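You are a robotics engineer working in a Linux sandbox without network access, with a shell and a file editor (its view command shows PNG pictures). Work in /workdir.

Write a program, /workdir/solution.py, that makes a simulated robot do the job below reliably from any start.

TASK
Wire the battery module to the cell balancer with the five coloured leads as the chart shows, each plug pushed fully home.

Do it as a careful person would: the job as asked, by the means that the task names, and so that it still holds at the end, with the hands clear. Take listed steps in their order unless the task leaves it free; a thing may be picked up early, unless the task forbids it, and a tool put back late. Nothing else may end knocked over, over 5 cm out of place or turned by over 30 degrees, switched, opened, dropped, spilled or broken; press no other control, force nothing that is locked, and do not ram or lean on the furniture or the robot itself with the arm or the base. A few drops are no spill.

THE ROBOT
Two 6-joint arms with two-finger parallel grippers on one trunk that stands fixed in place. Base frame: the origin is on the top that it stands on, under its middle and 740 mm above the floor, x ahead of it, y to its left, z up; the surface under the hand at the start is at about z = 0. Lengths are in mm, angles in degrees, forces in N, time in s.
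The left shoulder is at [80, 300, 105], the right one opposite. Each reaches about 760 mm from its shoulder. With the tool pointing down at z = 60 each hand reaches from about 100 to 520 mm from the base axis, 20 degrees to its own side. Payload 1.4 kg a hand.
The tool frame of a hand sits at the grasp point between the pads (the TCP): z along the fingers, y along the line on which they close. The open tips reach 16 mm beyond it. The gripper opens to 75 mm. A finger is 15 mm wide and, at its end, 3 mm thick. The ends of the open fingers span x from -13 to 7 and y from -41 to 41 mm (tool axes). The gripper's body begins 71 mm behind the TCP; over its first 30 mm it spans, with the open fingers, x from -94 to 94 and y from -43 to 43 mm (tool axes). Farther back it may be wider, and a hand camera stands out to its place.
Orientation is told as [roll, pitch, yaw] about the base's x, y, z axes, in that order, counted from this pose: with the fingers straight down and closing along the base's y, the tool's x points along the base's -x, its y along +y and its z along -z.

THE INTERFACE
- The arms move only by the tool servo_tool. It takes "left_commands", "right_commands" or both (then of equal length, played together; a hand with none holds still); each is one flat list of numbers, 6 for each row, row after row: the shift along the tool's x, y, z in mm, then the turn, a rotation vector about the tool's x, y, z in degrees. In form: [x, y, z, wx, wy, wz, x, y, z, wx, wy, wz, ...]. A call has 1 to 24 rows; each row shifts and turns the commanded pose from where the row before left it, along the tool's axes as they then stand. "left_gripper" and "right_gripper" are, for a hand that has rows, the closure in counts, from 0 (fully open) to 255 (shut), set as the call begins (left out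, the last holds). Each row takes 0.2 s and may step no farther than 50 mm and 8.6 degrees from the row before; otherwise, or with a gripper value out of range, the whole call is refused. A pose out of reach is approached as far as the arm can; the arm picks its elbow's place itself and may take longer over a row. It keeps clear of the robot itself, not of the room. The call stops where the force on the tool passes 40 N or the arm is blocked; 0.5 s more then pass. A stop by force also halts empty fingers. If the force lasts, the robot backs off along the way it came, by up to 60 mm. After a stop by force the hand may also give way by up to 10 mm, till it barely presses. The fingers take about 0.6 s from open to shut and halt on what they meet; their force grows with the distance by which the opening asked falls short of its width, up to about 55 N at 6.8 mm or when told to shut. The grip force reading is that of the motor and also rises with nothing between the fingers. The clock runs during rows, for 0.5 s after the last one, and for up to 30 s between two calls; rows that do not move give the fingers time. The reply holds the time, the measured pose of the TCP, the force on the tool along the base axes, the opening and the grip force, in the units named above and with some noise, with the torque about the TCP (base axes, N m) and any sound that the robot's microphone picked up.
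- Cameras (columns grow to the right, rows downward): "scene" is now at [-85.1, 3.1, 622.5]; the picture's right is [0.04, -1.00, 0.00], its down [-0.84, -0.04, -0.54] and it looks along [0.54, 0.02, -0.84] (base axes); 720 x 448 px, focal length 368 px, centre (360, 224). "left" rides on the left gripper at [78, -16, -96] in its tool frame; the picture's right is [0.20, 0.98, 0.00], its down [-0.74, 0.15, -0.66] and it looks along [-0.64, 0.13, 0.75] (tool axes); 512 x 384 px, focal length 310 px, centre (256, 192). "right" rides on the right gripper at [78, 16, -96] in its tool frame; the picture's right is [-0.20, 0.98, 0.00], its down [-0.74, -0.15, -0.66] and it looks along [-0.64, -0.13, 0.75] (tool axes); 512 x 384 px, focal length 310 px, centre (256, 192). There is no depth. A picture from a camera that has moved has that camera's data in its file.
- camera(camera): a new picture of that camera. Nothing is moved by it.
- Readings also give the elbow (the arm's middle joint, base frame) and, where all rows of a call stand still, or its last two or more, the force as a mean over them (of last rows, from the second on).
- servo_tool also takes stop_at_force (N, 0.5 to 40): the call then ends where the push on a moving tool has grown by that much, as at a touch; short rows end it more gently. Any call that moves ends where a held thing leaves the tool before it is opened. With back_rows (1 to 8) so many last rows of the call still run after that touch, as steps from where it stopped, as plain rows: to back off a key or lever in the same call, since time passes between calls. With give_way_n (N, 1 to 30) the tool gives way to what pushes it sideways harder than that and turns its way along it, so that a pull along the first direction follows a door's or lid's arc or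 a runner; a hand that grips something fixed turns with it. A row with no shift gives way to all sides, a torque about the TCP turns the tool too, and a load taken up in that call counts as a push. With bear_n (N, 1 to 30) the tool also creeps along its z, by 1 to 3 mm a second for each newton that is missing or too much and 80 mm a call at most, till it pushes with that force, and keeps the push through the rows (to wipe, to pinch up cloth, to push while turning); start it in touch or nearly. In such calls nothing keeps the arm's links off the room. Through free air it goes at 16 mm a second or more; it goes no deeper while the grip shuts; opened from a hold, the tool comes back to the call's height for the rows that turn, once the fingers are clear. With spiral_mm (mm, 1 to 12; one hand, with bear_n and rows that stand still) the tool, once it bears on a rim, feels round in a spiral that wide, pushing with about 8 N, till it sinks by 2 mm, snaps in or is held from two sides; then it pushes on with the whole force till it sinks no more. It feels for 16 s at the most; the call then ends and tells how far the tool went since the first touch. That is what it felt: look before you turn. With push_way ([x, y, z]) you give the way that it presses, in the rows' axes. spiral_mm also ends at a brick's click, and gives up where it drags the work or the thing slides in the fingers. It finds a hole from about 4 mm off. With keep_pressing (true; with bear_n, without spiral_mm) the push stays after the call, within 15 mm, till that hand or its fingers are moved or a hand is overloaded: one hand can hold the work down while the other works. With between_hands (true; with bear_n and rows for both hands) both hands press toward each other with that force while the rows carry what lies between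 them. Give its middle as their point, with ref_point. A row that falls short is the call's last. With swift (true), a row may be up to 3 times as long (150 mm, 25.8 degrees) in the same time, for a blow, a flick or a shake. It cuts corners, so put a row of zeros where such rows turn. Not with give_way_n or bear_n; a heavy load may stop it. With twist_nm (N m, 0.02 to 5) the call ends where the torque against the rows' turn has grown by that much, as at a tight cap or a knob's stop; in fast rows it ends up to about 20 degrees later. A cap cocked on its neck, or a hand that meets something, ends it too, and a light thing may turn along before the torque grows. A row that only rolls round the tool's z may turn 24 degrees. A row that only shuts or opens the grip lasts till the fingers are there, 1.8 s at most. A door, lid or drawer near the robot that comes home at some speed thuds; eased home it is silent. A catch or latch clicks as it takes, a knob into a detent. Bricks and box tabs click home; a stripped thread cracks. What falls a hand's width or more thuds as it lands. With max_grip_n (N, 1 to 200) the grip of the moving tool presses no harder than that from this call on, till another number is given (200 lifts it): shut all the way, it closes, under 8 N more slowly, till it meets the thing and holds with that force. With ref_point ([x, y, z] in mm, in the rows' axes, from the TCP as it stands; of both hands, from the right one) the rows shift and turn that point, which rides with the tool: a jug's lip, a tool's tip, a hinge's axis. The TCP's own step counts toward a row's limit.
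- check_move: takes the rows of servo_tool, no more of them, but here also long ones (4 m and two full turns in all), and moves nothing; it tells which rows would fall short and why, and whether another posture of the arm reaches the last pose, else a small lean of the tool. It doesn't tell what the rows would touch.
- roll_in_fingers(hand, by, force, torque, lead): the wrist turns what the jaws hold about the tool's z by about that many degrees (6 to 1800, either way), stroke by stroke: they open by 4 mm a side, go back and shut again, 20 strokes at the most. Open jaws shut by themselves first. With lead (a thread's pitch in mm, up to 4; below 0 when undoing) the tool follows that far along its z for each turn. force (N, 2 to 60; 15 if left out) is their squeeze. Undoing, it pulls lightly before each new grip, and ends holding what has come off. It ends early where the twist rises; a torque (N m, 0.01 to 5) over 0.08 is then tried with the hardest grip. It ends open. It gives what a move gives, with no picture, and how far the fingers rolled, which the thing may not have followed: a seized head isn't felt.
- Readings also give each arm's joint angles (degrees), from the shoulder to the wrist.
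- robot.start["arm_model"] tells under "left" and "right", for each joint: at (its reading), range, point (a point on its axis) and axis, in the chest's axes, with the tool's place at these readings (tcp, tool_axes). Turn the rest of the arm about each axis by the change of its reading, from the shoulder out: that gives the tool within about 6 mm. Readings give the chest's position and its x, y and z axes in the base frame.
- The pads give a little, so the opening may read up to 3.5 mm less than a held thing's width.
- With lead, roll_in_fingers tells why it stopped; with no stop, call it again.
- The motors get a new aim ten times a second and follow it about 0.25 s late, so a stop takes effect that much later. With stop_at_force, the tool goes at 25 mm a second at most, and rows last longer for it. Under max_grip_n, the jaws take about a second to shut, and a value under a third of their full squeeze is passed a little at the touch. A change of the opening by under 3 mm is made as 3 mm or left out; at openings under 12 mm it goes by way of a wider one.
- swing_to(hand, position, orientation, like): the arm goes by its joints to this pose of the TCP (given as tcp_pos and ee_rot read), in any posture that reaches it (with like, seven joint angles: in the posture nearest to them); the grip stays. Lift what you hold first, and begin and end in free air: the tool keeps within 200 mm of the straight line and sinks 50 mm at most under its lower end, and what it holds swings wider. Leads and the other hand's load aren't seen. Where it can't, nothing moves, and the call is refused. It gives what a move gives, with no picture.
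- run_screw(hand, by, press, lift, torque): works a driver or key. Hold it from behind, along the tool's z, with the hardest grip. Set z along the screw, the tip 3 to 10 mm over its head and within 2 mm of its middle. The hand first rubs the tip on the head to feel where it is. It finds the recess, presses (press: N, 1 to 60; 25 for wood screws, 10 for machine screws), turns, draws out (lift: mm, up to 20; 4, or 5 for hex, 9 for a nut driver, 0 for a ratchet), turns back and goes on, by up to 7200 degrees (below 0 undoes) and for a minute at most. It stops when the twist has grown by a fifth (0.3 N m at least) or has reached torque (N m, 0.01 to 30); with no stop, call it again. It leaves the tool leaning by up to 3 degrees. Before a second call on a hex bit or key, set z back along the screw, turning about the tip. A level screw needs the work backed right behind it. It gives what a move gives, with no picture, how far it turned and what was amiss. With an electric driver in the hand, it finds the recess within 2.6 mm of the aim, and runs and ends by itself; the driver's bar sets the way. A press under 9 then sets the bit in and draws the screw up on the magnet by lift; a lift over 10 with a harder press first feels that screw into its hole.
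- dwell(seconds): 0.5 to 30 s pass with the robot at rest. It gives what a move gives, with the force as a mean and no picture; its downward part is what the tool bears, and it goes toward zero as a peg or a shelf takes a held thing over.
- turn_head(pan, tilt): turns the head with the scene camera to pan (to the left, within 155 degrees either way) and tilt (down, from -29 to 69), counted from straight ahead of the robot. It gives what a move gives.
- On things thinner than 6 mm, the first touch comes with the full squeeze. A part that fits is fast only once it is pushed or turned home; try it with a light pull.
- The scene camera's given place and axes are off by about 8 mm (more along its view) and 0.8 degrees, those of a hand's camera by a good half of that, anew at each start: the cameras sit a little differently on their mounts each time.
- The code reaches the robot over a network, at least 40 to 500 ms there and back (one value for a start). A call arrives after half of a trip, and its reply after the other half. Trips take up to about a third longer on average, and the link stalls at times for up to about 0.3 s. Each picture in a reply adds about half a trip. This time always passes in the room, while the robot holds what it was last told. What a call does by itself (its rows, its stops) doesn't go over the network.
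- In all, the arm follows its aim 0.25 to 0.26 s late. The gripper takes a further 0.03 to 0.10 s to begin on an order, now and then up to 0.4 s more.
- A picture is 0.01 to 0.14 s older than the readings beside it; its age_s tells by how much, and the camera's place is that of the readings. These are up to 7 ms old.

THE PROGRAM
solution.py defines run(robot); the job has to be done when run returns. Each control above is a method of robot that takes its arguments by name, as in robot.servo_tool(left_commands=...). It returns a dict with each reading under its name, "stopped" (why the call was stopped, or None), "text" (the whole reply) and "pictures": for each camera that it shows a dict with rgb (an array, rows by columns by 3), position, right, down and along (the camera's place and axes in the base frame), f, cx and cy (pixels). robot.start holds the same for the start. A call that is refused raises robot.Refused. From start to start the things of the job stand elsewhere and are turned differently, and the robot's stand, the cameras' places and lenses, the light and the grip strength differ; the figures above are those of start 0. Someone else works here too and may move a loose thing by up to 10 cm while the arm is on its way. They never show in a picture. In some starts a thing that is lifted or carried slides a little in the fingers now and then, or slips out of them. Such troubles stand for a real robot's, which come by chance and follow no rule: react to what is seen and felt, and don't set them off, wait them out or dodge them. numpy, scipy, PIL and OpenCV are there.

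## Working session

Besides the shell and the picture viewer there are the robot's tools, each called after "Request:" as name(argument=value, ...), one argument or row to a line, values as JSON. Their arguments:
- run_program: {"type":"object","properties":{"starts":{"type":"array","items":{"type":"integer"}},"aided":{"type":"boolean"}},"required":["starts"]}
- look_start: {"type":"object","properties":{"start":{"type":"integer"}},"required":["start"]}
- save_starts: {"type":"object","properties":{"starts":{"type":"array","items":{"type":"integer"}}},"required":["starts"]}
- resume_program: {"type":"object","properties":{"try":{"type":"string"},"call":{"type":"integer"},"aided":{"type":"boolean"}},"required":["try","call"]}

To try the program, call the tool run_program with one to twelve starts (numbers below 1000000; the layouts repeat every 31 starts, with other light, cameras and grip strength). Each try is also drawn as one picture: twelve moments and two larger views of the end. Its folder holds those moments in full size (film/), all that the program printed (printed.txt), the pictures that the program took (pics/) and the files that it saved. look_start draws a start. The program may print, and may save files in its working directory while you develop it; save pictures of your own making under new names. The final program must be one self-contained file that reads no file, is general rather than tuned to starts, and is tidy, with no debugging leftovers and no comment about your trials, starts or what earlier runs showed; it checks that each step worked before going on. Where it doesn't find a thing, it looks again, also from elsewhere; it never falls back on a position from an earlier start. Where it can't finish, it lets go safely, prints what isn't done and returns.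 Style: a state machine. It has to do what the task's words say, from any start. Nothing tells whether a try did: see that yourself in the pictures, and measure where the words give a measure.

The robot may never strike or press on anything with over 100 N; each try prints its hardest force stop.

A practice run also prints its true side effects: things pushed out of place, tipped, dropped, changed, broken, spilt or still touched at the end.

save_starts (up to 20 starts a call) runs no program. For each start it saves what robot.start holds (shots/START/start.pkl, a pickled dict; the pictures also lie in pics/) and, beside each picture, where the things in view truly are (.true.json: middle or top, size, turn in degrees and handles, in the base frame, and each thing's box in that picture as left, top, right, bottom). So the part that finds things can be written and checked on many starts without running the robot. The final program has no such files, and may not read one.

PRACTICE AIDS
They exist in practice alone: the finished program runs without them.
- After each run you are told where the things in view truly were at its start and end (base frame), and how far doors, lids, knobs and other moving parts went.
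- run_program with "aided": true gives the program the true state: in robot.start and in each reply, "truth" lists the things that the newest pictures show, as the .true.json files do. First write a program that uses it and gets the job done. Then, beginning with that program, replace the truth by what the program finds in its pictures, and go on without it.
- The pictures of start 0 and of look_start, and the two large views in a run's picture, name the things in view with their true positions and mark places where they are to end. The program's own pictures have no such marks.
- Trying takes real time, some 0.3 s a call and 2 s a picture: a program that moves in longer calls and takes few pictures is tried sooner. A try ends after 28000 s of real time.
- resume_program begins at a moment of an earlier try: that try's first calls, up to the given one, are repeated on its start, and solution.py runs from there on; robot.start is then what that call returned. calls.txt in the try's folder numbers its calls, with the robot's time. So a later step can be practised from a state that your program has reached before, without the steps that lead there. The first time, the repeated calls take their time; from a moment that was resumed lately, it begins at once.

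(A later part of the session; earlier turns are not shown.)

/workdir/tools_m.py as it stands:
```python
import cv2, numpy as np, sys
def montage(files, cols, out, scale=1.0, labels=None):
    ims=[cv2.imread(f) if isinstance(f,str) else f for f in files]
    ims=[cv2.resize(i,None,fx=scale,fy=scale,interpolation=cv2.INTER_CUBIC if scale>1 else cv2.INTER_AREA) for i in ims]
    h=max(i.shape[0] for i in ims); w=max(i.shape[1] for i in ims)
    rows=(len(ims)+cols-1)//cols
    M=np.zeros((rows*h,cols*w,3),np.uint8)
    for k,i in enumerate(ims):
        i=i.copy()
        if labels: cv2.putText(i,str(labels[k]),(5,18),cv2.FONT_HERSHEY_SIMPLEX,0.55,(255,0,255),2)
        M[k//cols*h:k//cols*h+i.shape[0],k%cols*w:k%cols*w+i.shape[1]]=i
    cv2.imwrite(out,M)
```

View /workdir/tmp/a.png

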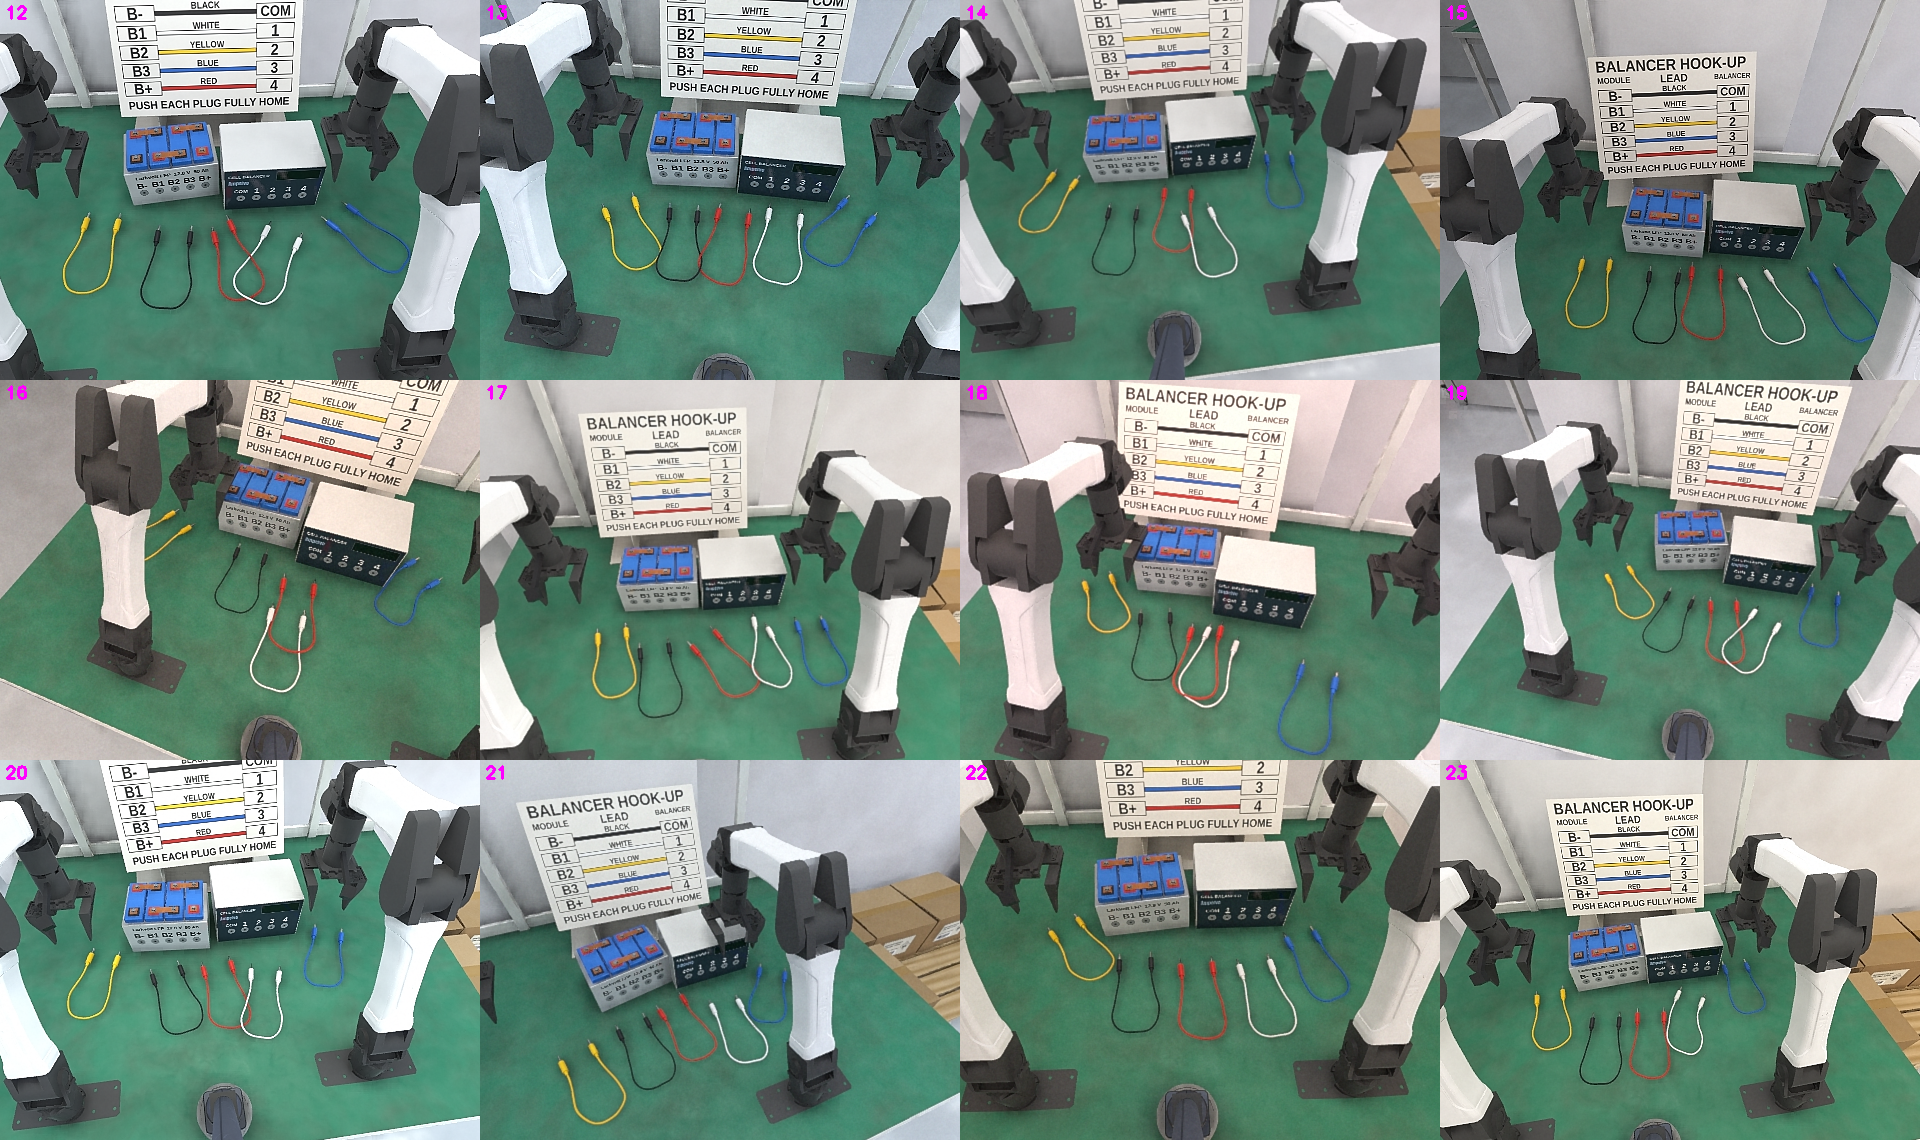

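View /workdir/tmp/b.png

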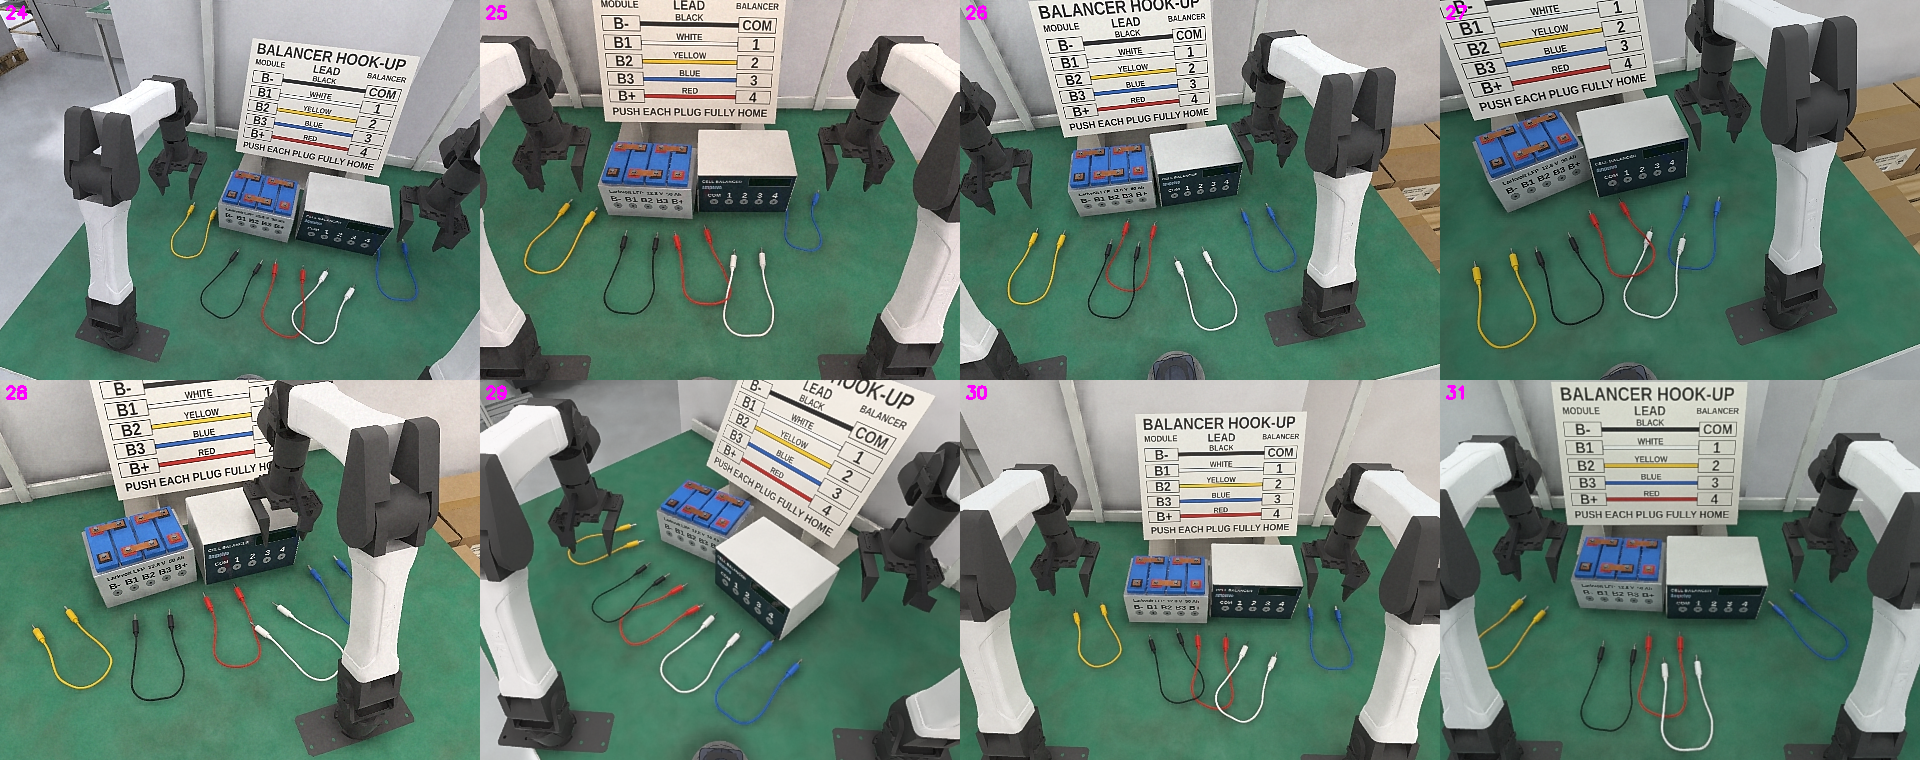

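```bash
cd /workdir; python3 -c "
import json,pickle
import numpy as np
for s in range(33):
    T=json.load(open(f'shots/{s}/pics/000_scene.true.json'))['things']
    d=pickle.load(open(f'shots/{s}/start.pkl','rb'))
    o=[]
    for t in T:
        if 'plug' in t['name']: o.append('%s(%d,%d|%d)'%(t['name'][:3],*t['centre'][:2],t['yaw']+90))
        elif 'lead' not in t['name']: o.append('%s%s %s'%(t['name'][:3],[int(v) for v in t['centre'][:2]],t['yaw']+90))
    print(s,int(d['pictures']['scene']['f']),int(d['pictures']['left']['f']),' '.join(o[-1:]+o[:-1]))
for s in [0,2,9,16,21,28,29]:
    d=pickle.load(open(f'shots/{s}/start.pkl','rb'))
    print(s,d['left_tcp_pos'],d['right_tcp_pos'],d['left_ee_rot'],d['right_ee_rot'],d['pictures']['scene']['position'],d['head pan, tilt'],d['chest position'])
names=set()
for s in range(40):
  for c in ['scene','left','right']:
    for t in json.load(open(f'shots/{s}/pics/000_{c}.true.json'))['things']: names.add(t['name'])
print(names)
"

```

```text
0 367 309 tap[463, 122] -3.0 bla(279,155|-5) bla(274,86|-5) whi(240,18|5) whi(246,-51|5) yel(407,372|-27) yel(375,310|-27) blu(399,-245|33) blu(437,-303|33) red(305,55|0) red(305,-15|0)
1 307 309 tap[514, 79] 1.0 bla(353,39|2) bla(355,-31|2) whi(260,-103|16) whi(279,-170|16) yel(458,298|-7) yel(449,229|-7) blu(428,-282|-38) blu(385,-337|-38) red(358,-69|12) red(372,-138|12)
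2 278 309 tap[524, 23] 5.0 bla(380,79|-7) bla(372,10|-7) whi(358,-160|-18) whi(336,-227|-18) yel(400,260|-29) yel(366,199|-29) blu(462,-313|-32) blu(425,-372|-32) red(324,-42|13) red(339,-110|15)
3 338 309 tap[502, 70] 0.0 bla(320,135|-13) bla(304,67|-13) whi(249,-48|30) whi(284,-108|29) yel(444,326|18) yel(465,260|18) blu(341,-260|26) blu(372,-323|26) red(361,5|1) red(362,-65|1)
4 361 309 tap[465, 132] 7.0 bla(303,164|-16) bla(284,97|-16) whi(287,-47|-1) whi(286,-116|-1) yel(431,355|7) yel(440,286|7) blu(285,-167|31) blu(321,-227|31) red(319,56|-6) red(312,-14|-6)
5 352 309 tap[476, 90] 4.0 bla(360,129|-28) bla(319,70|-31) whi(251,-37|-15) whi(232,-104|-15) yel(310,247|13) yel(326,179|8) blu(392,-292|0) blu(392,-362|0) red(356,-8|-28) red(323,-70|-28)
6 300 309 tap[481, 81] -2.0 bla(317,133|-14) bla(300,65|-14) whi(333,-116|4) whi(338,-186|4) yel(418,333|26) yel(449,270|26) blu(477,-287|-24) blu(449,-351|-24) red(299,24|8) red(309,-45|8)
7 341 309 tap[523, 124] -4.0 bla(354,170|34) bla(399,114|37) whi(275,-60|26) whi(305,-123|26) yel(445,325|-34) yel(406,266|-34) blu(476,-240|-23) blu(448,-304|-23) red(360,53|-23) red(335,-10|-24)
8 351 309 tap[487, 87] 6.0 bla(321,120|-2) bla(318,50|-2) whi(333,-113|15) whi(352,-180|15) yel(326,230|-34) yel(287,172|-34) blu(474,-259|13) blu(489,-327|13) red(351,84|1) red(353,14|1)
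9 275 309 tap[516, 175] 7.0 bla(312,212|-4) bla(307,143|-5) whi(321,-15|36) whi(363,-71|36) yel(350,378|-32) yel(313,318|-32) blu(255,-68|-12) blu(241,-136|-12) red(387,146|-13) red(372,78|-13)
10 370 309 tap[487, 78] 0.0 bla(359,122|6) bla(361,52|3) whi(327,-121|2) whi(329,-191|2) yel(412,227|-29) yel(378,166|-29) blu(424,-251|7) blu(433,-320|7) red(336,13|-11) red(339,-58|-9)
11 337 309 tap[525, 129] 2.0 bla(369,186|0) bla(369,116|0) whi(298,-62|-7) whi(289,-131|-7) yel(406,292|-14) yel(389,225|-14) blu(437,-249|-19) blu(415,-315|-19) red(369,65|-8) red(360,-4|-8)
12 352 309 tap[525, 81] 6.0 bla(358,113|-6) bla(351,43|-6) whi(355,-121|-30) whi(318,-183|-30) yel(404,271|-7) yel(395,202|-7) blu(361,-263|37) blu(403,-319|37) red(346,-8|8) red(375,-45|15)
13 337 309 tap[494, 126] 5.0 bla(341,160|9) bla(341,98|4) whi(370,-59|-6) whi(363,-129|-6) yel(320,302|34) yel(360,245|28) blu(423,-225|-35) blu(382,-282|-35) red(354,53|-3) red(349,-15|-4)
14 290 309 tap[486, 76] -2.0 bla(322,136|-11) bla(309,68|-11) whi(276,-49|12) whi(291,-118|13) yel(456,291|-26) yel(425,229|-26) blu(448,-300|-8) blu(438,-369|-8) red(364,-6|-11) red(351,-75|-11)
15 314 309 tap[469, 81] 1.0 bla(331,106|2) bla(335,36|-6) whi(337,-115|25) whi(367,-179|25) yel(348,280|5) yel(354,210|5) blu(372,-285|18) blu(394,-351|18) red(355,5|0) red(355,-65|0)
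16 322 309 tap[523, 180] 1.0 bla(398,207|3) bla(402,138|3) whi(262,78|5) whi(268,8|5) yel(457,416|-28) yel(424,355|-28) blu(513,-194|-38) blu(470,-249|-38) red(348,75|8) red(357,6|8)
17 294 309 tap[501, 75] -1.0 bla(302,126|7) bla(311,57|7) whi(370,-165|-2) whi(336,-197|13) yel(354,234|9) yel(365,165|9) blu(347,-273|1) blu(348,-343|1) red(301,-4|34) red(340,-63|30)
18 334 309 tap[535, 175] 5.0 bla(371,230|15) bla(389,162|15) whi(365,68|-11) whi(341,0|-8) yel(441,401|34) yel(480,343|34) blu(312,-142|-13) blu(296,-210|-13) red(355,105|1) red(374,39|-3)
19 276 309 tap[520, 83] 13.0 bla(348,112|-11) bla(334,44|-11) whi(335,-123|-27) whi(303,-185|-25) yel(373,295|39) yel(417,241|39) blu(440,-279|-12) blu(425,-347|-12) red(337,-8|9) red(350,-77|7)
20 305 309 tap[478, 82] -5.0 bla(328,134|14) bla(345,66|14) whi(311,-103|-10) whi(295,-169|-18) yel(414,291|-15) yel(396,224|-15) blu(418,-292|-22) blu(392,-357|-22) red(333,10|7) red(341,-59|6)
21 303 309 tap[501, -22] 10.0 bla(338,34|8) bla(348,-35|8) whi(325,-200|-1) whi(314,-269|-1) yel(304,166|15) yel(322,99|15) blu(394,-369|-35) blu(354,-427|-35) red(358,-74|11) red(381,-139|6)
22 329 309 tap[484, 88] 7.0 bla(324,140|3) bla(327,70|3) whi(301,-125|9) whi(311,-194|9) yel(410,300|35) yel(451,243|35) blu(372,-243|14) blu(389,-311|14) red(306,4|3) red(310,-65|3)
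23 273 309 tap[498, 73] 4.0 bla(315,126|-7) bla(307,56|-7) whi(367,-113|-30) whi(331,-173|-30) yel(414,278|8) yel(423,209|8) blu(441,-269|-2) blu(439,-339|-2) red(311,8|-7) red(302,-62|-7)
24 281 309 tap[472, 83] -1.0 bla(322,114|-17) bla(302,47|-17) whi(325,-118|-22) whi(296,-182|-25) yel(447,282|-1) yel(446,212|-1) blu(470,-255|2) blu(472,-324|2) red(313,5|2) red(314,-66|4)
25 331 309 tap[472, 124] -3.0 bla(336,178|-4) bla(331,108|-4) whi(286,-60|-9) whi(292,-122|-2) yel(429,329|-21) yel(404,264|-21) blu(493,-208|-25) blu(464,-271|-25) red(337,62|15) red(354,-6|15)
26 297 309 tap[494, 76] -3.0 bla(317,109|-17) bla(296,42|-17) whi(237,-46|10) whi(250,-115|10) yel(387,287|-17) yel(367,220|-17) blu(344,-238|2) blu(346,-308|2) red(372,63|-19) red(349,-3|-19)
27 350 309 tap[526, 81] 13.0 bla(305,108|11) bla(318,39|11) whi(285,-112|-31) whi(249,-172|-31) yel(305,225|7) yel(314,156|7) blu(352,-217|-31) blu(316,-278|-31) red(364,-12|10) red(376,-81|10)
28 369 309 tap[497, -14] 5.0 bla(359,28|-7) bla(351,-41|-7) whi(275,-206|29) whi(309,-267|29) yel(395,214|24) yel(423,150|24) blu(380,-373|7) blu(389,-442|7) red(373,-125|4) red(378,-194|4)
29 322 309 tap[568, 64] -27.0 bla(447,213|-38) bla(415,162|-42) whi(307,37|-37) whi(266,-19|-37) yel(592,284|-61) yel(531,251|-61) blu(251,-88|-42) blu(205,-140|-42) red(389,117|-51) red(334,73|-52)
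30 313 309 tap[468, 74] 0.0 bla(332,107|20) bla(353,41|20) whi(321,-113|-25) whi(292,-176|-27) yel(408,309|25) yel(437,246|25) blu(444,-295|-5) blu(438,-365|-5) red(346,-3|5) red(341,-71|-4)
31 332 309 tap[463, 122] -3.0 bla(279,155|-5) bla(274,86|-5) whi(240,18|5) whi(246,-51|5) yel(407,372|-27) yel(375,310|-27) blu(399,-245|33) blu(437,-303|33) red(305,55|0) red(305,-15|0)
32 299 309 tap[514, 79] 1.0 bla(353,39|2) bla(355,-31|2) whi(260,-103|16) whi(279,-170|16) yel(458,298|-7) yel(449,229|-7) blu(428,-282|-38) blu(385,-337|-38) red(358,-69|12) red(372,-138|12)
0 [398.4, 294.9, 115.4] [400.3, -294.8, 120.2] [-0.6, 0.4, 0.1] [0.7, 0.6, -0.1] [-85.1   3.1 622.5] [2.4, 57.6] [-0.3, -0.0, 105.1]
2 [398.4, 295.1, 124.0] [398.6, -295.4, 128.9] [-0.4, 0.5, 0.2] [0.8, -0.1, 0.0] [-82.6  11.  626. ] [8.1, 55.0] [-0.2, -0.1, 105.0]
9 [398.4, 294.6, 115.8] [398.5, -294.5, 120.5] [-0.7, 0.4, 0.1] [0.7, 1.1, -0.1] [-87.1  17.2 622.6] [13.3, 57.6] [0.1, -0.2, 105.0]
16 [397.7, 295.0, 116.1] [398.5, -294.6, 120.8] [-0.6, 0.5, 0.0] [0.7, 1.2, -0.1] [-92.5  26.2 620.1] [21.2, 59.5] [0.1, 0.0, 104.9]
21 [397.3, 295.1, 117.7] [395.4, -294.3, 123.1] [-0.6, 0.7, 0.2] [0.7, 1.6, -0.2] [-82.4 -30.6 632.6] [-21.5, 50.4] [-0.1, 0.1, 104.9]
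28 [399.2, 294.8, 117.8] [396.8, -294.2, 123.0] [-0.6, 0.2, 0.2] [0.8, 1.3, 0.0] [-84.3 -23.3 627.4] [-17.1, 54.0] [0.1, 0.0, 105.0]
29 [397.1, 295.2, 122.3] [303.8, -295.1, 127.6] [-0.5, 0.6, 0.2] [0.7, 1.3, -0.1] [-83.4   5.5 624.5] [4.1, 56.1] [-0.1, 0.1, 104.9]
{'black balance lead', 'red balance lead', 'red banana plug', 'black banana plug', 'blue balance lead', 'yellow banana plug', 'blue banana plug', 'white banana plug', 'yellow balance lead', 'tapped module', 'white balance lead'}
```

```bash
cd /workdir; mkdir -p dev; cat > dev/lib0.py <<'E'
import numpy as np, pickle, time
from scipy.spatial.transform import Rotation as Rot
R0=np.diag([-1.,1,-1])
def rpy(r,p,y): return Rot.from_euler('xyz',[r,p,y],degrees=True).as_matrix()@R0
def to_rpy(R): return Rot.from_matrix(R@R0).as_euler('xyz',degrees=True)
LOG=[]
class Dev:
    def __init__(s,robot):
        s.r=robot; s.last=robot.start; LOG.append(('start',robot.start))
        s.cmd={h:s.pose(h) for h in ('left','right')}
    def pose(s,h): return np.array(s.last[h+'_tcp_pos'],float),rpy(*s.last[h+'_ee_rot'])
    def call(s,name,tag='',**k):
        r=getattr(s.r,name)(**k)
        if 'left_tcp_pos' in r: s.last=r
        LOG.append((tag or name,r)); return r
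    def cam(s,c,tag=''):
        return s.call('camera',tag=tag or 'cam_'+c,camera=c)
    def rows(s,p0,R0_,p1,R1,step=30,ang=6):
        rv=Rot.from_matrix(R0_.T@R1).as_rotvec()
        n=int(max(1,np.ceil(np.linalg.norm(p1-p0)/step),np.ceil(np.degrees(np.linalg.norm(rv))/ang)))
        out=[]
        for i in range(n):
            Ri=R0_@Rot.from_rotvec(rv*i/n).as_matrix()
            out.append(list(Ri.T@(p1-p0)/n)+list(np.degrees(rv)/n))
        return out
    def move(s,h,p,R,grip=None,step=30,hold=0,tag='',**k):
        p=np.array(p,float)
        rows=s.rows(*s.cmd[h],p,R,step)+[[0]*6]*hold
        while rows:
            a={h+'_commands':[float(v) for r in rows[:24] for v in r]}
            if grip is not None: a[h+'_gripper']=int(grip)
            r=s.call('servo_tool',tag=tag,**a,**k); rows=rows[24:]
            if r['stopped']: break
        s.cmd[h]=(p,R)
        q,Q=s.pose(h)
        print(tag,h,'t',r['time'],'cmd',p.round(1),to_rpy(R).round(1),'err',(q-p).round(1),np.degrees(Rot.from_matrix(Q@R.T).as_rotvec()).round(1),'F',r[h+'_contact_force'],'w',r[h+'_width'],r[h+'_finger_force'],r['stopped'],list(r['pictures']))
        return r
    def save(s): pickle.dump(LOG,open('log.pkl','wb'))
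E
cat > dev/e1.py <<'E'
def run(robot):
    d=Dev(robot)
    print(robot.start.keys()); 
    try:
        r=d.move('left',[398,295,200],rpy(0,0,0)); print(r['text']); print(r.keys())
        d.move('right',[398,-295,200],rpy(0,0,0))
        r=d.cam('scene'); print(r['text'],r.keys())
        d.move('left',[300,130,160],rpy(0,-20,0))
        d.cam('left')
        d.move('left',[330,130,80],rpy(0,-20,0))
        d.cam('left')
        d.move('left',[330,130,80],rpy(0,-20,0),grip=215,hold=4)
        d.cam('left')
        d.move('right',[300,-90,160],rpy(0,-20,0))
        d.cam('right')
        d.move('right',[320,-90,80],rpy(0,-20,0))
        d.cam('right')
        d.cam('scene')
        d.move('right',[320,-70,90],rpy(0,-30,90))
        d.cam('right')
        d.move('right',[320,-10,90],rpy(0,-30,90))
        d.cam('right')
        d.move('left',[330,130,80],rpy(0,0,0),grip=215,hold=4)
        d.cam('right')
        d.cam('scene')
        for i in range(5): d.move('left',[330,130+i,80],rpy(0,0,0))
        for i in range(5): d.move('left',[330,134-i,80],rpy(0,0,0))
        for i in range(8): d.move('left',[330,130,80+i],rpy(0,0,0))
        for i in range(8): d.move('left',[330,130,87-i],rpy(0,0,0))
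        r=d.call('dwell',seconds=2); print(r['text'])
    finally:
        d.save()
E
cat dev/lib0.py dev/e1.py > solution.py
```

```text
(no output)
```

Request:
run_program(
  starts=[0],
  aided=true,
)

```text
start 0: the program ran to its end; ended at 47 s after 48 calls; force stops 1, the hardest at 50 N; side effects: bw module is still touched; picture: runs/003_start0/film.png
truly, at the start (base frame, mm): black balance lead middle [173.0, 129.0, 2.0]; black banana plug middle [279.0, 155.0, 6.0], turned -95.0 degrees; black banana plug middle [274.0, 86.0, 6.0], turned -95.0 degrees; white balance lead middle [139.0, -25.0, 4.0]; white banana plug middle [240.0, 18.0, 6.0], turned -85.0 degrees; white banana plug middle [246.0, -51.0, 6.0], turned -85.0 degrees; yellow balance lead middle [299.0, 389.0, 2.0]; yellow banana plug middle [407.0, 372.0, 6.0], turned -117.0 degrees; yellow banana plug middle [375.0, 310.0, 6.0], turned -117.0 degrees; blue balance lead middle [330.0, -330.0, 2.0]; blue banana plug middle [399.0, -245.0, 6.0], turned -57.0 degrees; blue banana plug middle [437.0, -303.0, 6.0], turned -57.0 degrees; red balance lead middle [201.0, 20.0, 2.0]; red banana plug middle [305.0, 55.0, 6.0], turned -90.0 degrees; red banana plug middle [305.0, -15.0, 6.0], turned -90.0 degrees; tapped module middle [463.0, 122.0, 57.0], turned -93.0 degrees
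truly, at the end (base frame, mm): black balance lead middle [173.0, 129.0, 2.0]; black banana plug middle [279.0, 155.0, 6.0], turned -95.0 degrees; black banana plug middle [274.0, 86.0, 6.0], turned -95.0 degrees; white balance lead middle [139.0, -25.0, 4.0]; white banana plug middle [240.0, 18.0, 6.0], turned -85.0 degrees; white banana plug middle [246.0, -51.0, 6.0], turned -85.0 degrees; yellow balance lead middle [299.0, 389.0, 2.0]; yellow banana plug middle [407.0, 372.0, 6.0], turned -117.0 degrees; yellow banana plug middle [375.0, 310.0, 6.0], turned -117.0 degrees; blue balance lead middle [330.0, -330.0, 2.0]; blue banana plug middle [399.0, -245.0, 6.0], turned -57.0 degrees; blue banana plug middle [437.0, -303.0, 6.0], turned -57.0 degrees; red balance lead middle [201.0, 20.0, 2.0]; red banana plug middle [305.0, 55.0, 6.0], turned -90.0 degrees; red banana plug middle [305.0, -15.0, 6.0], turned -90.0 degrees; tapped module middle [463.0, 122.0, 57.0], turned -93.0 degrees
] w 11.6 0.1 None []
 left t 33.8 cmd [330. 130.  83.] [0. 0. 0.] err [-23.1   1.3 -18.7] [ 0.5  1.9 -0.4] F [-13.0, 1.0, 11.1] w 11.6 0.0 None []
 left t 34.7 cmd [330. 130.  84.] [0. 0. 0.] err [-23.1   1.3 -19.6] [ 0.5  1.9 -0.4] F [-14.5, -0.3, 10.5] w 11.6 0.1 None []
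 left t 35.6 cmd [330. 130.  85.] [0. 0. 0.] err [-23.1   1.3 -20.6] [ 0.5  2.  -0.4] F [-13.5, 0.9, 10.0] w 11.6 0.1 None []
 left t 36.5 cmd [330. 130.  86.] [0. 0. 0.] err [-23.1   1.3 -21.5] [ 0.5  2.  -0.4] F [-13.6, 0.1, 9.0] w 11.6 0.1 None []
 left t 37.4 cmd [330. 130.  87.] [0. 0. 0.] err [-23.1   1.1 -22.1] [ 0.5  2.  -0.4] F [-13.4, 1.2, 8.9] w 11.6 0.0 None []
 left t 38.2 cmd [330. 130.  87.] [0. 0. 0.] err [-23.1   1.1 -22.1] [ 0.5  2.  -0.4] F [-12.5, 0.0, 8.5] w 11.6 0.0 None []
 left t 39.1 cmd [330. 130.  86.] [0. 0. 0.] err [-23.1   1.1 -21.3] [ 0.5  2.  -0.4] F [-12.4, 0.2, 11.2] w 11.6 0.1 None []
 left t 40.0 cmd [330. 130.  85.] [0. 0. 0.] err [-23.1   1.1 -20.3] [ 0.5  2.  -0.4] F [-11.7, -0.3, 11.0] w 11.6 0.2 None []
 left t 40.9 cmd [330. 130.  84.] [0. 0. 0.] err [-23.1   1.1 -19.3] [ 0.5  2.1 -0.4] F [-12.6, 0.1, 10.8] w 11.6 0.0 None []
 left t 41.8 cmd [330. 130.  83.] [0. 0. 0.] err [-23.1   1.1 -18.3] [ 0.5  2.1 -0.4] F [-11.8, 1.4, 11.4] w 11.6 0.1 None []
 left t 42.7 cmd [330. 130.  82.] [0. 0. 0.] err [-23.1   1.1 -17.3] [ 0.5  2.1 -0.4] F [-12.1, -0.1, 12.9] w 11.6 0.0 None []
 left t 43.6 cmd [330. 130.  81.] [0. 0. 0.] err [-23.1   1.  -16.3] [ 0.5  2.1 -0.4] F [-12.1, -0.1, 13.0] w 11.6 0.1 None []
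 left t 44.5 cmd [330. 130.  80.] [0. 0. 0.] err [-23.1   1.  -15.4] [ 0.5  2.1 -0.4] F [-11.7, -0.6, 13.5] w 11.6 0.1 None []
time: 47.2
left_tcp_pos: [306.9, 131.0, 64.6]
left_ee_rot: [0.5, 2.1, -0.4]
left_contact_force: [-12.0, 0.0, 13.9]
left_mean force: [-11.84, -0.54, 13.25]
left_wrist_torque: [0.32, -1.95, 0.06]
left_width: 11.6
left_finger_force: 0.2
left_joint angles: [29.9, 17.4, 0.0, 98.7, 66.0, 89.4, 29.5]
left_elbow: [146.2, 250.9, 356.8]
right_tcp_pos: [354.3, -152.9, 130.5]
right_ee_rot: [-17.6, -1.2, 83.1]
right_contact_force: [-5.7, -5.8, 5.2]
right_mean force: [-5.25, -6.75, 5.22]
right_wrist_torque: [0.08, -0.27, -0.19]
right_width: 71.9
right_finger_force: 0.1
right_joint angles: [37.8, 5.7, 0.0, 99.4, 61.4, 101.4, -46.5]
right_elbow: [97.1, -271.9, 367.8]
chest position: [-0.3, -0.0, 105.1]
chest axes: [[1.0, 0.0, 0.0003], [0.0, 1.0, 0.0001], [-0.0003, -0.0001, 1.0]]
head pan, tilt: [2.4, 57.6]
stops so far: 1, the hardest at 50 N
```

```bash
cd /workdir; ls runs/003_start0 runs/003_start0/pics runs/003_start0/film; cut -c1-220 runs/003_start0/printed.txt | head -75; head -20 runs/003_start0/calls.txt | cut -c1-200
```

```text
runs/003_start0:
calls.txt
film
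film.png
log.pkl
pics
printed.txt
solution.py

runs/003_start0/film:
00_0s.png
01_2s.png
02_8s.png
03_13s.png
04_18s.png
05_21s.png
06_21s.png
07_27s.png
08_32s.png
09_37s.png
10_43s.png
11_47s.png

runs/003_start0/pics:
000_left.json
000_left.png
000_right.json
000_right.png
000_scene.json
000_scene.png
003_scene.json
003_scene.png
005_left.json
005_left.png
007_left.json
007_left.png
010_left.json
010_left.png
012_right.json
012_right.png
014_right.json
014_right.png
015_scene.json
015_scene.png
017_right.json
017_right.png
020_right.json
020_right.png
022_right.json
022_right.png
023_scene.json
023_scene.png
dict_keys(['stopped', 'text', 'time', 'left_tcp_pos', 'left_ee_rot', 'left_contact_force', 'left_wrist_torque', 'left_width', 'left_finger_force', 'left_joint angles', 'left_elbow', 'right_tcp_pos', 'right_ee_rot', 'righ
 left t 1.0 cmd [398. 295. 200.] [0. 0. 0.] err [ -0.8  -0.1 -46.8] [-0.6 -0.5  0.2] F [-8.6, -0.3, -4.6] w 74.9 0.2 None []
time: 1.0
left_tcp_pos: [397.2, 294.9, 153.2]
left_ee_rot: [-0.6, -0.5, 0.2]
left_contact_force: [-8.6, -0.3, -4.6]
left_wrist_torque: [0.05, -0.06, 0.02]
left_width: 74.9
left_finger_force: 0.2
left_joint angles: [0.5, 25.1, 0.0, 67.3, 87.1, 89.4, 0.6]
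left_elbow: [192.0, 299.1, 344.1]
left hand out of reach, approached as far as the arm can: row 2 (row 2: joint 4 at its end (1 is at the shoulder); short by 19.0 mm and 0.0 degrees)
right_tcp_pos: [400.5, -294.6, 120.1]
right_ee_rot: [0.7, 0.6, 0.0]
right_contact_force: [-0.8, -0.1, -0.2]
right_wrist_torque: [0.01, -0.01, 0.0]
right_width: 74.9
right_finger_force: 0.1
right_joint angles: [0.5, 25.9, 0.0, 73.8, 80.8, 89.3, 0.6]
right_elbow: [195.0, -299.0, 342.1]
left joints allow a turn about the tool's z of: [120.0, -120.0]
chest position: [-0.3, -0.0, 105.1]
chest axes: [[1.0, 0.0, 0.0], [0.0, 1.0, 0.0], [0.0, 0.0, 1.0]]
head pan, tilt: [2.4, 57.6]
dict_keys(['stopped', 'text', 'time', 'left_tcp_pos', 'left_ee_rot', 'left_contact_force', 'left_wrist_torque', 'left_width', 'left_finger_force', 'left_joint angles', 'left_elbow', 'left hand out of reach, approached as
 right t 2.1 cmd [ 398. -295.  200.] [0. 0. 0.] err [  3.    1.  -50.6] [ 0.5 -0.6  0.1] F [-5.1, -0.6, -2.3] w 74.9 0.1 None []
taken dict_keys(['stopped', 'text', 'taken', 'truth', 'pictures'])
 left t 4.5 cmd [300. 130. 160.] [  0. -20.   0.] err [ -1.2  -1.5 -47.2] [-0.2  1.2 -0.1] F [1.3, -0.1, 0.5] w 74.9 0.1 None []
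 left t 6.0 cmd [330. 130.  80.] [  0. -20.   0.] err [  0.8  -3.6 -40.3] [-0.6 -0.5  0.3] F [-0.1, -0.2, 2.5] w 74.9 0.1 None []
 left t 8.4 cmd [330. 130.  80.] [  0. -20.   0.] err [  0.3  -1.8 -43.3] [-0.4 -0.3  0.2] F [-0.2, 1.0, 0.1] w 11.6 0.0 None []
 right t 11.0 cmd [300. -90. 160.] [  0. -20.   0.] err [  46.5 -111.5  -11.9] [-25.2 -13.6 -10.6] F [14.0, -22.8, 9.9] w 72.9 0.0 None []
 right t 12.6 cmd [320. -90.  80.] [  0. -20.   0.] err [  19.8 -127.    60.9] [-30.6 -13.9  -8.1] F [-0.6, 0.4, -0.9] w 71.9 0.0 stopped in row 3 (right hand): the force on the tool passed its limit at 50 N (the reading
 right t 17.0 cmd [320. -70.  90.] [ -0. -30.  90.] err [  28.3 -109.9   50.7] [-25.2 -15.4  -9.5] F [-3.7, -1.6, -2.3] w 71.9 0.1 None []
 right t 18.4 cmd [320. -10.  90.] [ -0. -30.  90.] err [  34.3 -143.1   40.5] [-29.3 -15.4 -11.5] F [-7.4, -8.4, 5.4] w 71.9 0.1 None []
 left t 20.9 cmd [330. 130.  80.] [0. 0. 0.] err [-23.    1.3 -16. ] [ 0.6  1.8 -0.4] F [-13.5, 0.0, 11.7] w 11.6 0.0 None []
 left t 22.3 cmd [330. 130.  80.] [0. 0. 0.] err [-23.    1.3 -15.9] [ 0.6  1.9 -0.4] F [-13.3, 0.2, 12.6] w 11.6 0.0 None []
 left t 23.2 cmd [330. 131.  80.] [0. 0. 0.] err [-23.    0.4 -15.9] [ 0.6  1.9 -0.4] F [-12.3, -1.3, 12.8] w 11.6 0.1 None []
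 left t 24.1 cmd [330. 132.  80.] [0. 0. 0.] err [-23.   -0.5 -15.9] [ 0.6  1.9 -0.4] F [-12.1, -1.1, 13.0] w 11.6 0.0 None []
 left t 25.0 cmd [330. 133.  80.] [0. 0. 0.] err [-22.9  -1.4 -15.9] [ 0.6  1.9 -0.4] F [-12.1, -2.8, 13.1] w 11.6 0.0 None []
 left t 25.8 cmd [330. 134.  80.] [0. 0. 0.] err [-22.9  -2.3 -15.8] [ 0.6  1.9 -0.4] F [-11.3, -3.5, 13.8] w 11.2 0.1 None []
 left t 26.7 cmd [330. 134.  80.] [0. 0. 0.] err [-22.9  -2.3 -15.8] [ 0.5  1.9 -0.4] F [-11.2, -3.0, 13.4] w 11.2 0.0 None []
 left t 27.6 cmd [330. 133.  80.] [0. 0. 0.] err [-22.9  -1.4 -15.9] [ 0.5  1.9 -0.4] F [-11.5, -2.8, 14.5] w 11.2 0.0 None []
 left t 28.5 cmd [330. 132.  80.] [0. 0. 0.] err [-23.   -0.5 -15.9] [ 0.5  1.9 -0.4] F [-12.3, -0.6, 13.5] w 11.2 0.0 None []
 left t 29.4 cmd [330. 131.  80.] [0. 0. 0.] err [-23.    0.4 -15.9] [ 0.5  1.9 -0.4] F [-12.2, -1.7, 12.5] w 11.6 0.0 None []
 left t 30.3 cmd [330. 130.  80.] [0. 0. 0.] err [-23.1   1.3 -15.9] [ 0.5  1.9 -0.4] F [-12.7, -0.8, 13.2] w 11.6 0.0 None []
 left t 31.2 cmd [330. 130.  80.] [0. 0. 0.] err [-23.1   1.3 -15.9] [ 0.5  1.9 -0.4] F [-12.2, -0.5, 12.7] w 11.6 0.0 None []
 left t 32.1 cmd [330. 130.  81.] [0. 0. 0.] err [-23.1   1.3 -16.8] [ 0.5  1.9 -0.4] F [-13.8, -0.3, 12.5] w 11.6 0.0 None []
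 left t 32.9 cmd [330. 130.  82.] [0. 0. 0.] err [-23.1   1.3 -17.8] [ 0.5  1.9 -0.4] F [-13.5, 0.1, 11.5] w 11.6 0.1 None []
 left t 33.8 cmd [330. 130.  83.] [0. 0. 0.] err [-23.1   1.3 -18.7] [ 0.5  1.9 -0.4] F [-13.0, 1.0, 11.1] w 11.6 0.0 None []
 left t 34.7 cmd [330. 130.  84.] [0. 0. 0.] err [-23.1   1.3 -19.6] [ 0.5  1.9 -0.4] F [-14.5, -0.3, 10.5] w 11.6 0.1 None []
 left t 35.6 cmd [330. 130.  85.] [0. 0. 0.] err [-23.1   1.3 -20.6] [ 0.5  2.  -0.4] F [-13.5, 0.9, 10.0] w 11.6 0.1 None []
 left t 36.5 cmd [330. 130.  86.] [0. 0. 0.] err [-23.1   1.3 -21.5] [ 0.5  2.  -0.4] F [-13.6, 0.1, 9.0] w 11.6 0.1 None []
 left t 37.4 cmd [330. 130.  87.] [0. 0. 0.] err [-23.1   1.1 -22.1] [ 0.5  2.  -0.4] F [-13.4, 1.2, 8.9] w 11.6 0.0 None []
 left t 38.2 cmd [330. 130.  87.] [0. 0. 0.] err [-23.1   1.1 -22.1] [ 0.5  2.  -0.4] F [-12.5, 0.0, 8.5] w 11.6 0.0 None []
 left t 39.1 cmd [330. 130.  86.] [0. 0. 0.] err [-23.1   1.1 -21.3] [ 0.5  2.  -0.4] F [-12.4, 0.2, 11.2] w 11.6 0.1 None []
 left t 40.0 cmd [330. 130.  85.] [0. 0. 0.] err [-23.1   1.1 -20.3] [ 0.5  2.  -0.4] F [-11.7, -0.3, 11.0] w 11.6 0.2 None []
 left t 40.9 cmd [330. 130.  84.] [0. 0. 0.] err [-23.1   1.1 -19.3] [ 0.5  2.1 -0.4] F [-12.6, 0.1, 10.8] w 11.6 0.0 None []
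 left t 41.8 cmd [330. 130.  83.] [0. 0. 0.] err [-23.1   1.1 -18.3] [ 0.5  2.1 -0.4] F [-11.8, 1.4, 11.4] w 11.6 0.1 None []
 left t 42.7 cmd [330. 130.  82.] [0. 0. 0.] err [-23.1   1.1 -17.3] [ 0.5  2.1 -0.4] F [-12.1, -0.1, 12.9] w 11.6 0.0 None []
 left t 43.6 cmd [330. 130.  81.] [0. 0. 0.] err [-23.1   1.  -16.3] [ 0.5  2.1 -0.4] F [-12.1, -0.1, 13.0] w 11.6 0.1 None []
 left t 44.5 cmd [330. 130.  80.] [0. 0. 0.] err [-23.1   1.  -15.4] [ 0.5  2.1 -0.4] F [-11.7, -0.6, 13.5] w 11.6 0.1 None []
time: 47.2
left_tcp_pos: [306.9, 131.0, 64.6]
left_ee_rot: [0.5, 2.1, -0.4]
left_contact_force: [-12.0, 0.0, 13.9]
left_mean force: [-11.84, -0.54, 13.25]
left_wrist_torque: [0.32, -1.95, 0.06]
left_width: 11.6
left_finger_force: 0.2
left_joint angles: [29.9, 17.4, 0.0, 98.7, 66.0, 89.4, 29.5]
left_elbow: [146.2, 250.9, 356.8]
right_tcp_pos: [354.3, -152.9, 130.5]
right_ee_rot: [-17.6, -1.2, 83.1]
right_contact_force: [-5.7, -5.8, 5.2]
right_mean force: [-5.25, -6.75, 5.22]
1 1.0 s servo_tool
2 2.1 s servo_tool
3 2.3 s camera
4 4.5 s servo_tool
5 4.7 s camera
6 6.0 s servo_tool
7 6.2 s camera
8 8.4 s servo_tool
9 8.6 s camera
10 11.0 s servo_tool
11 11.2 s camera
12 12.6 s servo_tool
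13 12.8 s camera
14 13.0 s camera
15 17.0 s servo_tool
16 17.2 s camera
17 18.4 s servo_tool
18 18.5 s camera
19 20.9 s servo_tool
20 21.1 s camera
```

View /workdir/runs/003_start0/film.png

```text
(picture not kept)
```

```bash
cd /workdir; python3 -c "
from tools_m import *
d='runs/003_start0/pics/'
montage([d+f for f in ['005_left.png','007_left.png','010_left.png','012_right.png']],2,'tmp/a.png',1.5)
montage([cv2.imread(d+'023_scene.png')[20:260,220:620]],2,'tmp/b.png',3)
"; grep -n "right t 11" -A2 runs/003_start0/printed.txt | cut -c1-900
```

```text
31: right t 11.0 cmd [300. -90. 160.] [  0. -20.   0.] err [  46.5 -111.5  -11.9] [-25.2 -13.6 -10.6] F [14.0, -22.8, 9.9] w 72.9 0.0 None []
32- right t 12.6 cmd [320. -90.  80.] [  0. -20.   0.] err [  19.8 -127.    60.9] [-30.6 -13.9  -8.1] F [-0.6, 0.4, -0.9] w 71.9 0.0 stopped in row 3 (right hand): the force on the tool passed its limit at 50 N (the readings are from after the stop); the commanded pose is now the measured one []
33- right t 17.0 cmd [320. -70.  90.] [ -0. -30.  90.] err [  28.3 -109.9   50.7] [-25.2 -15.4  -9.5] F [-3.7, -1.6, -2.3] w 71.9 0.1 None []
```

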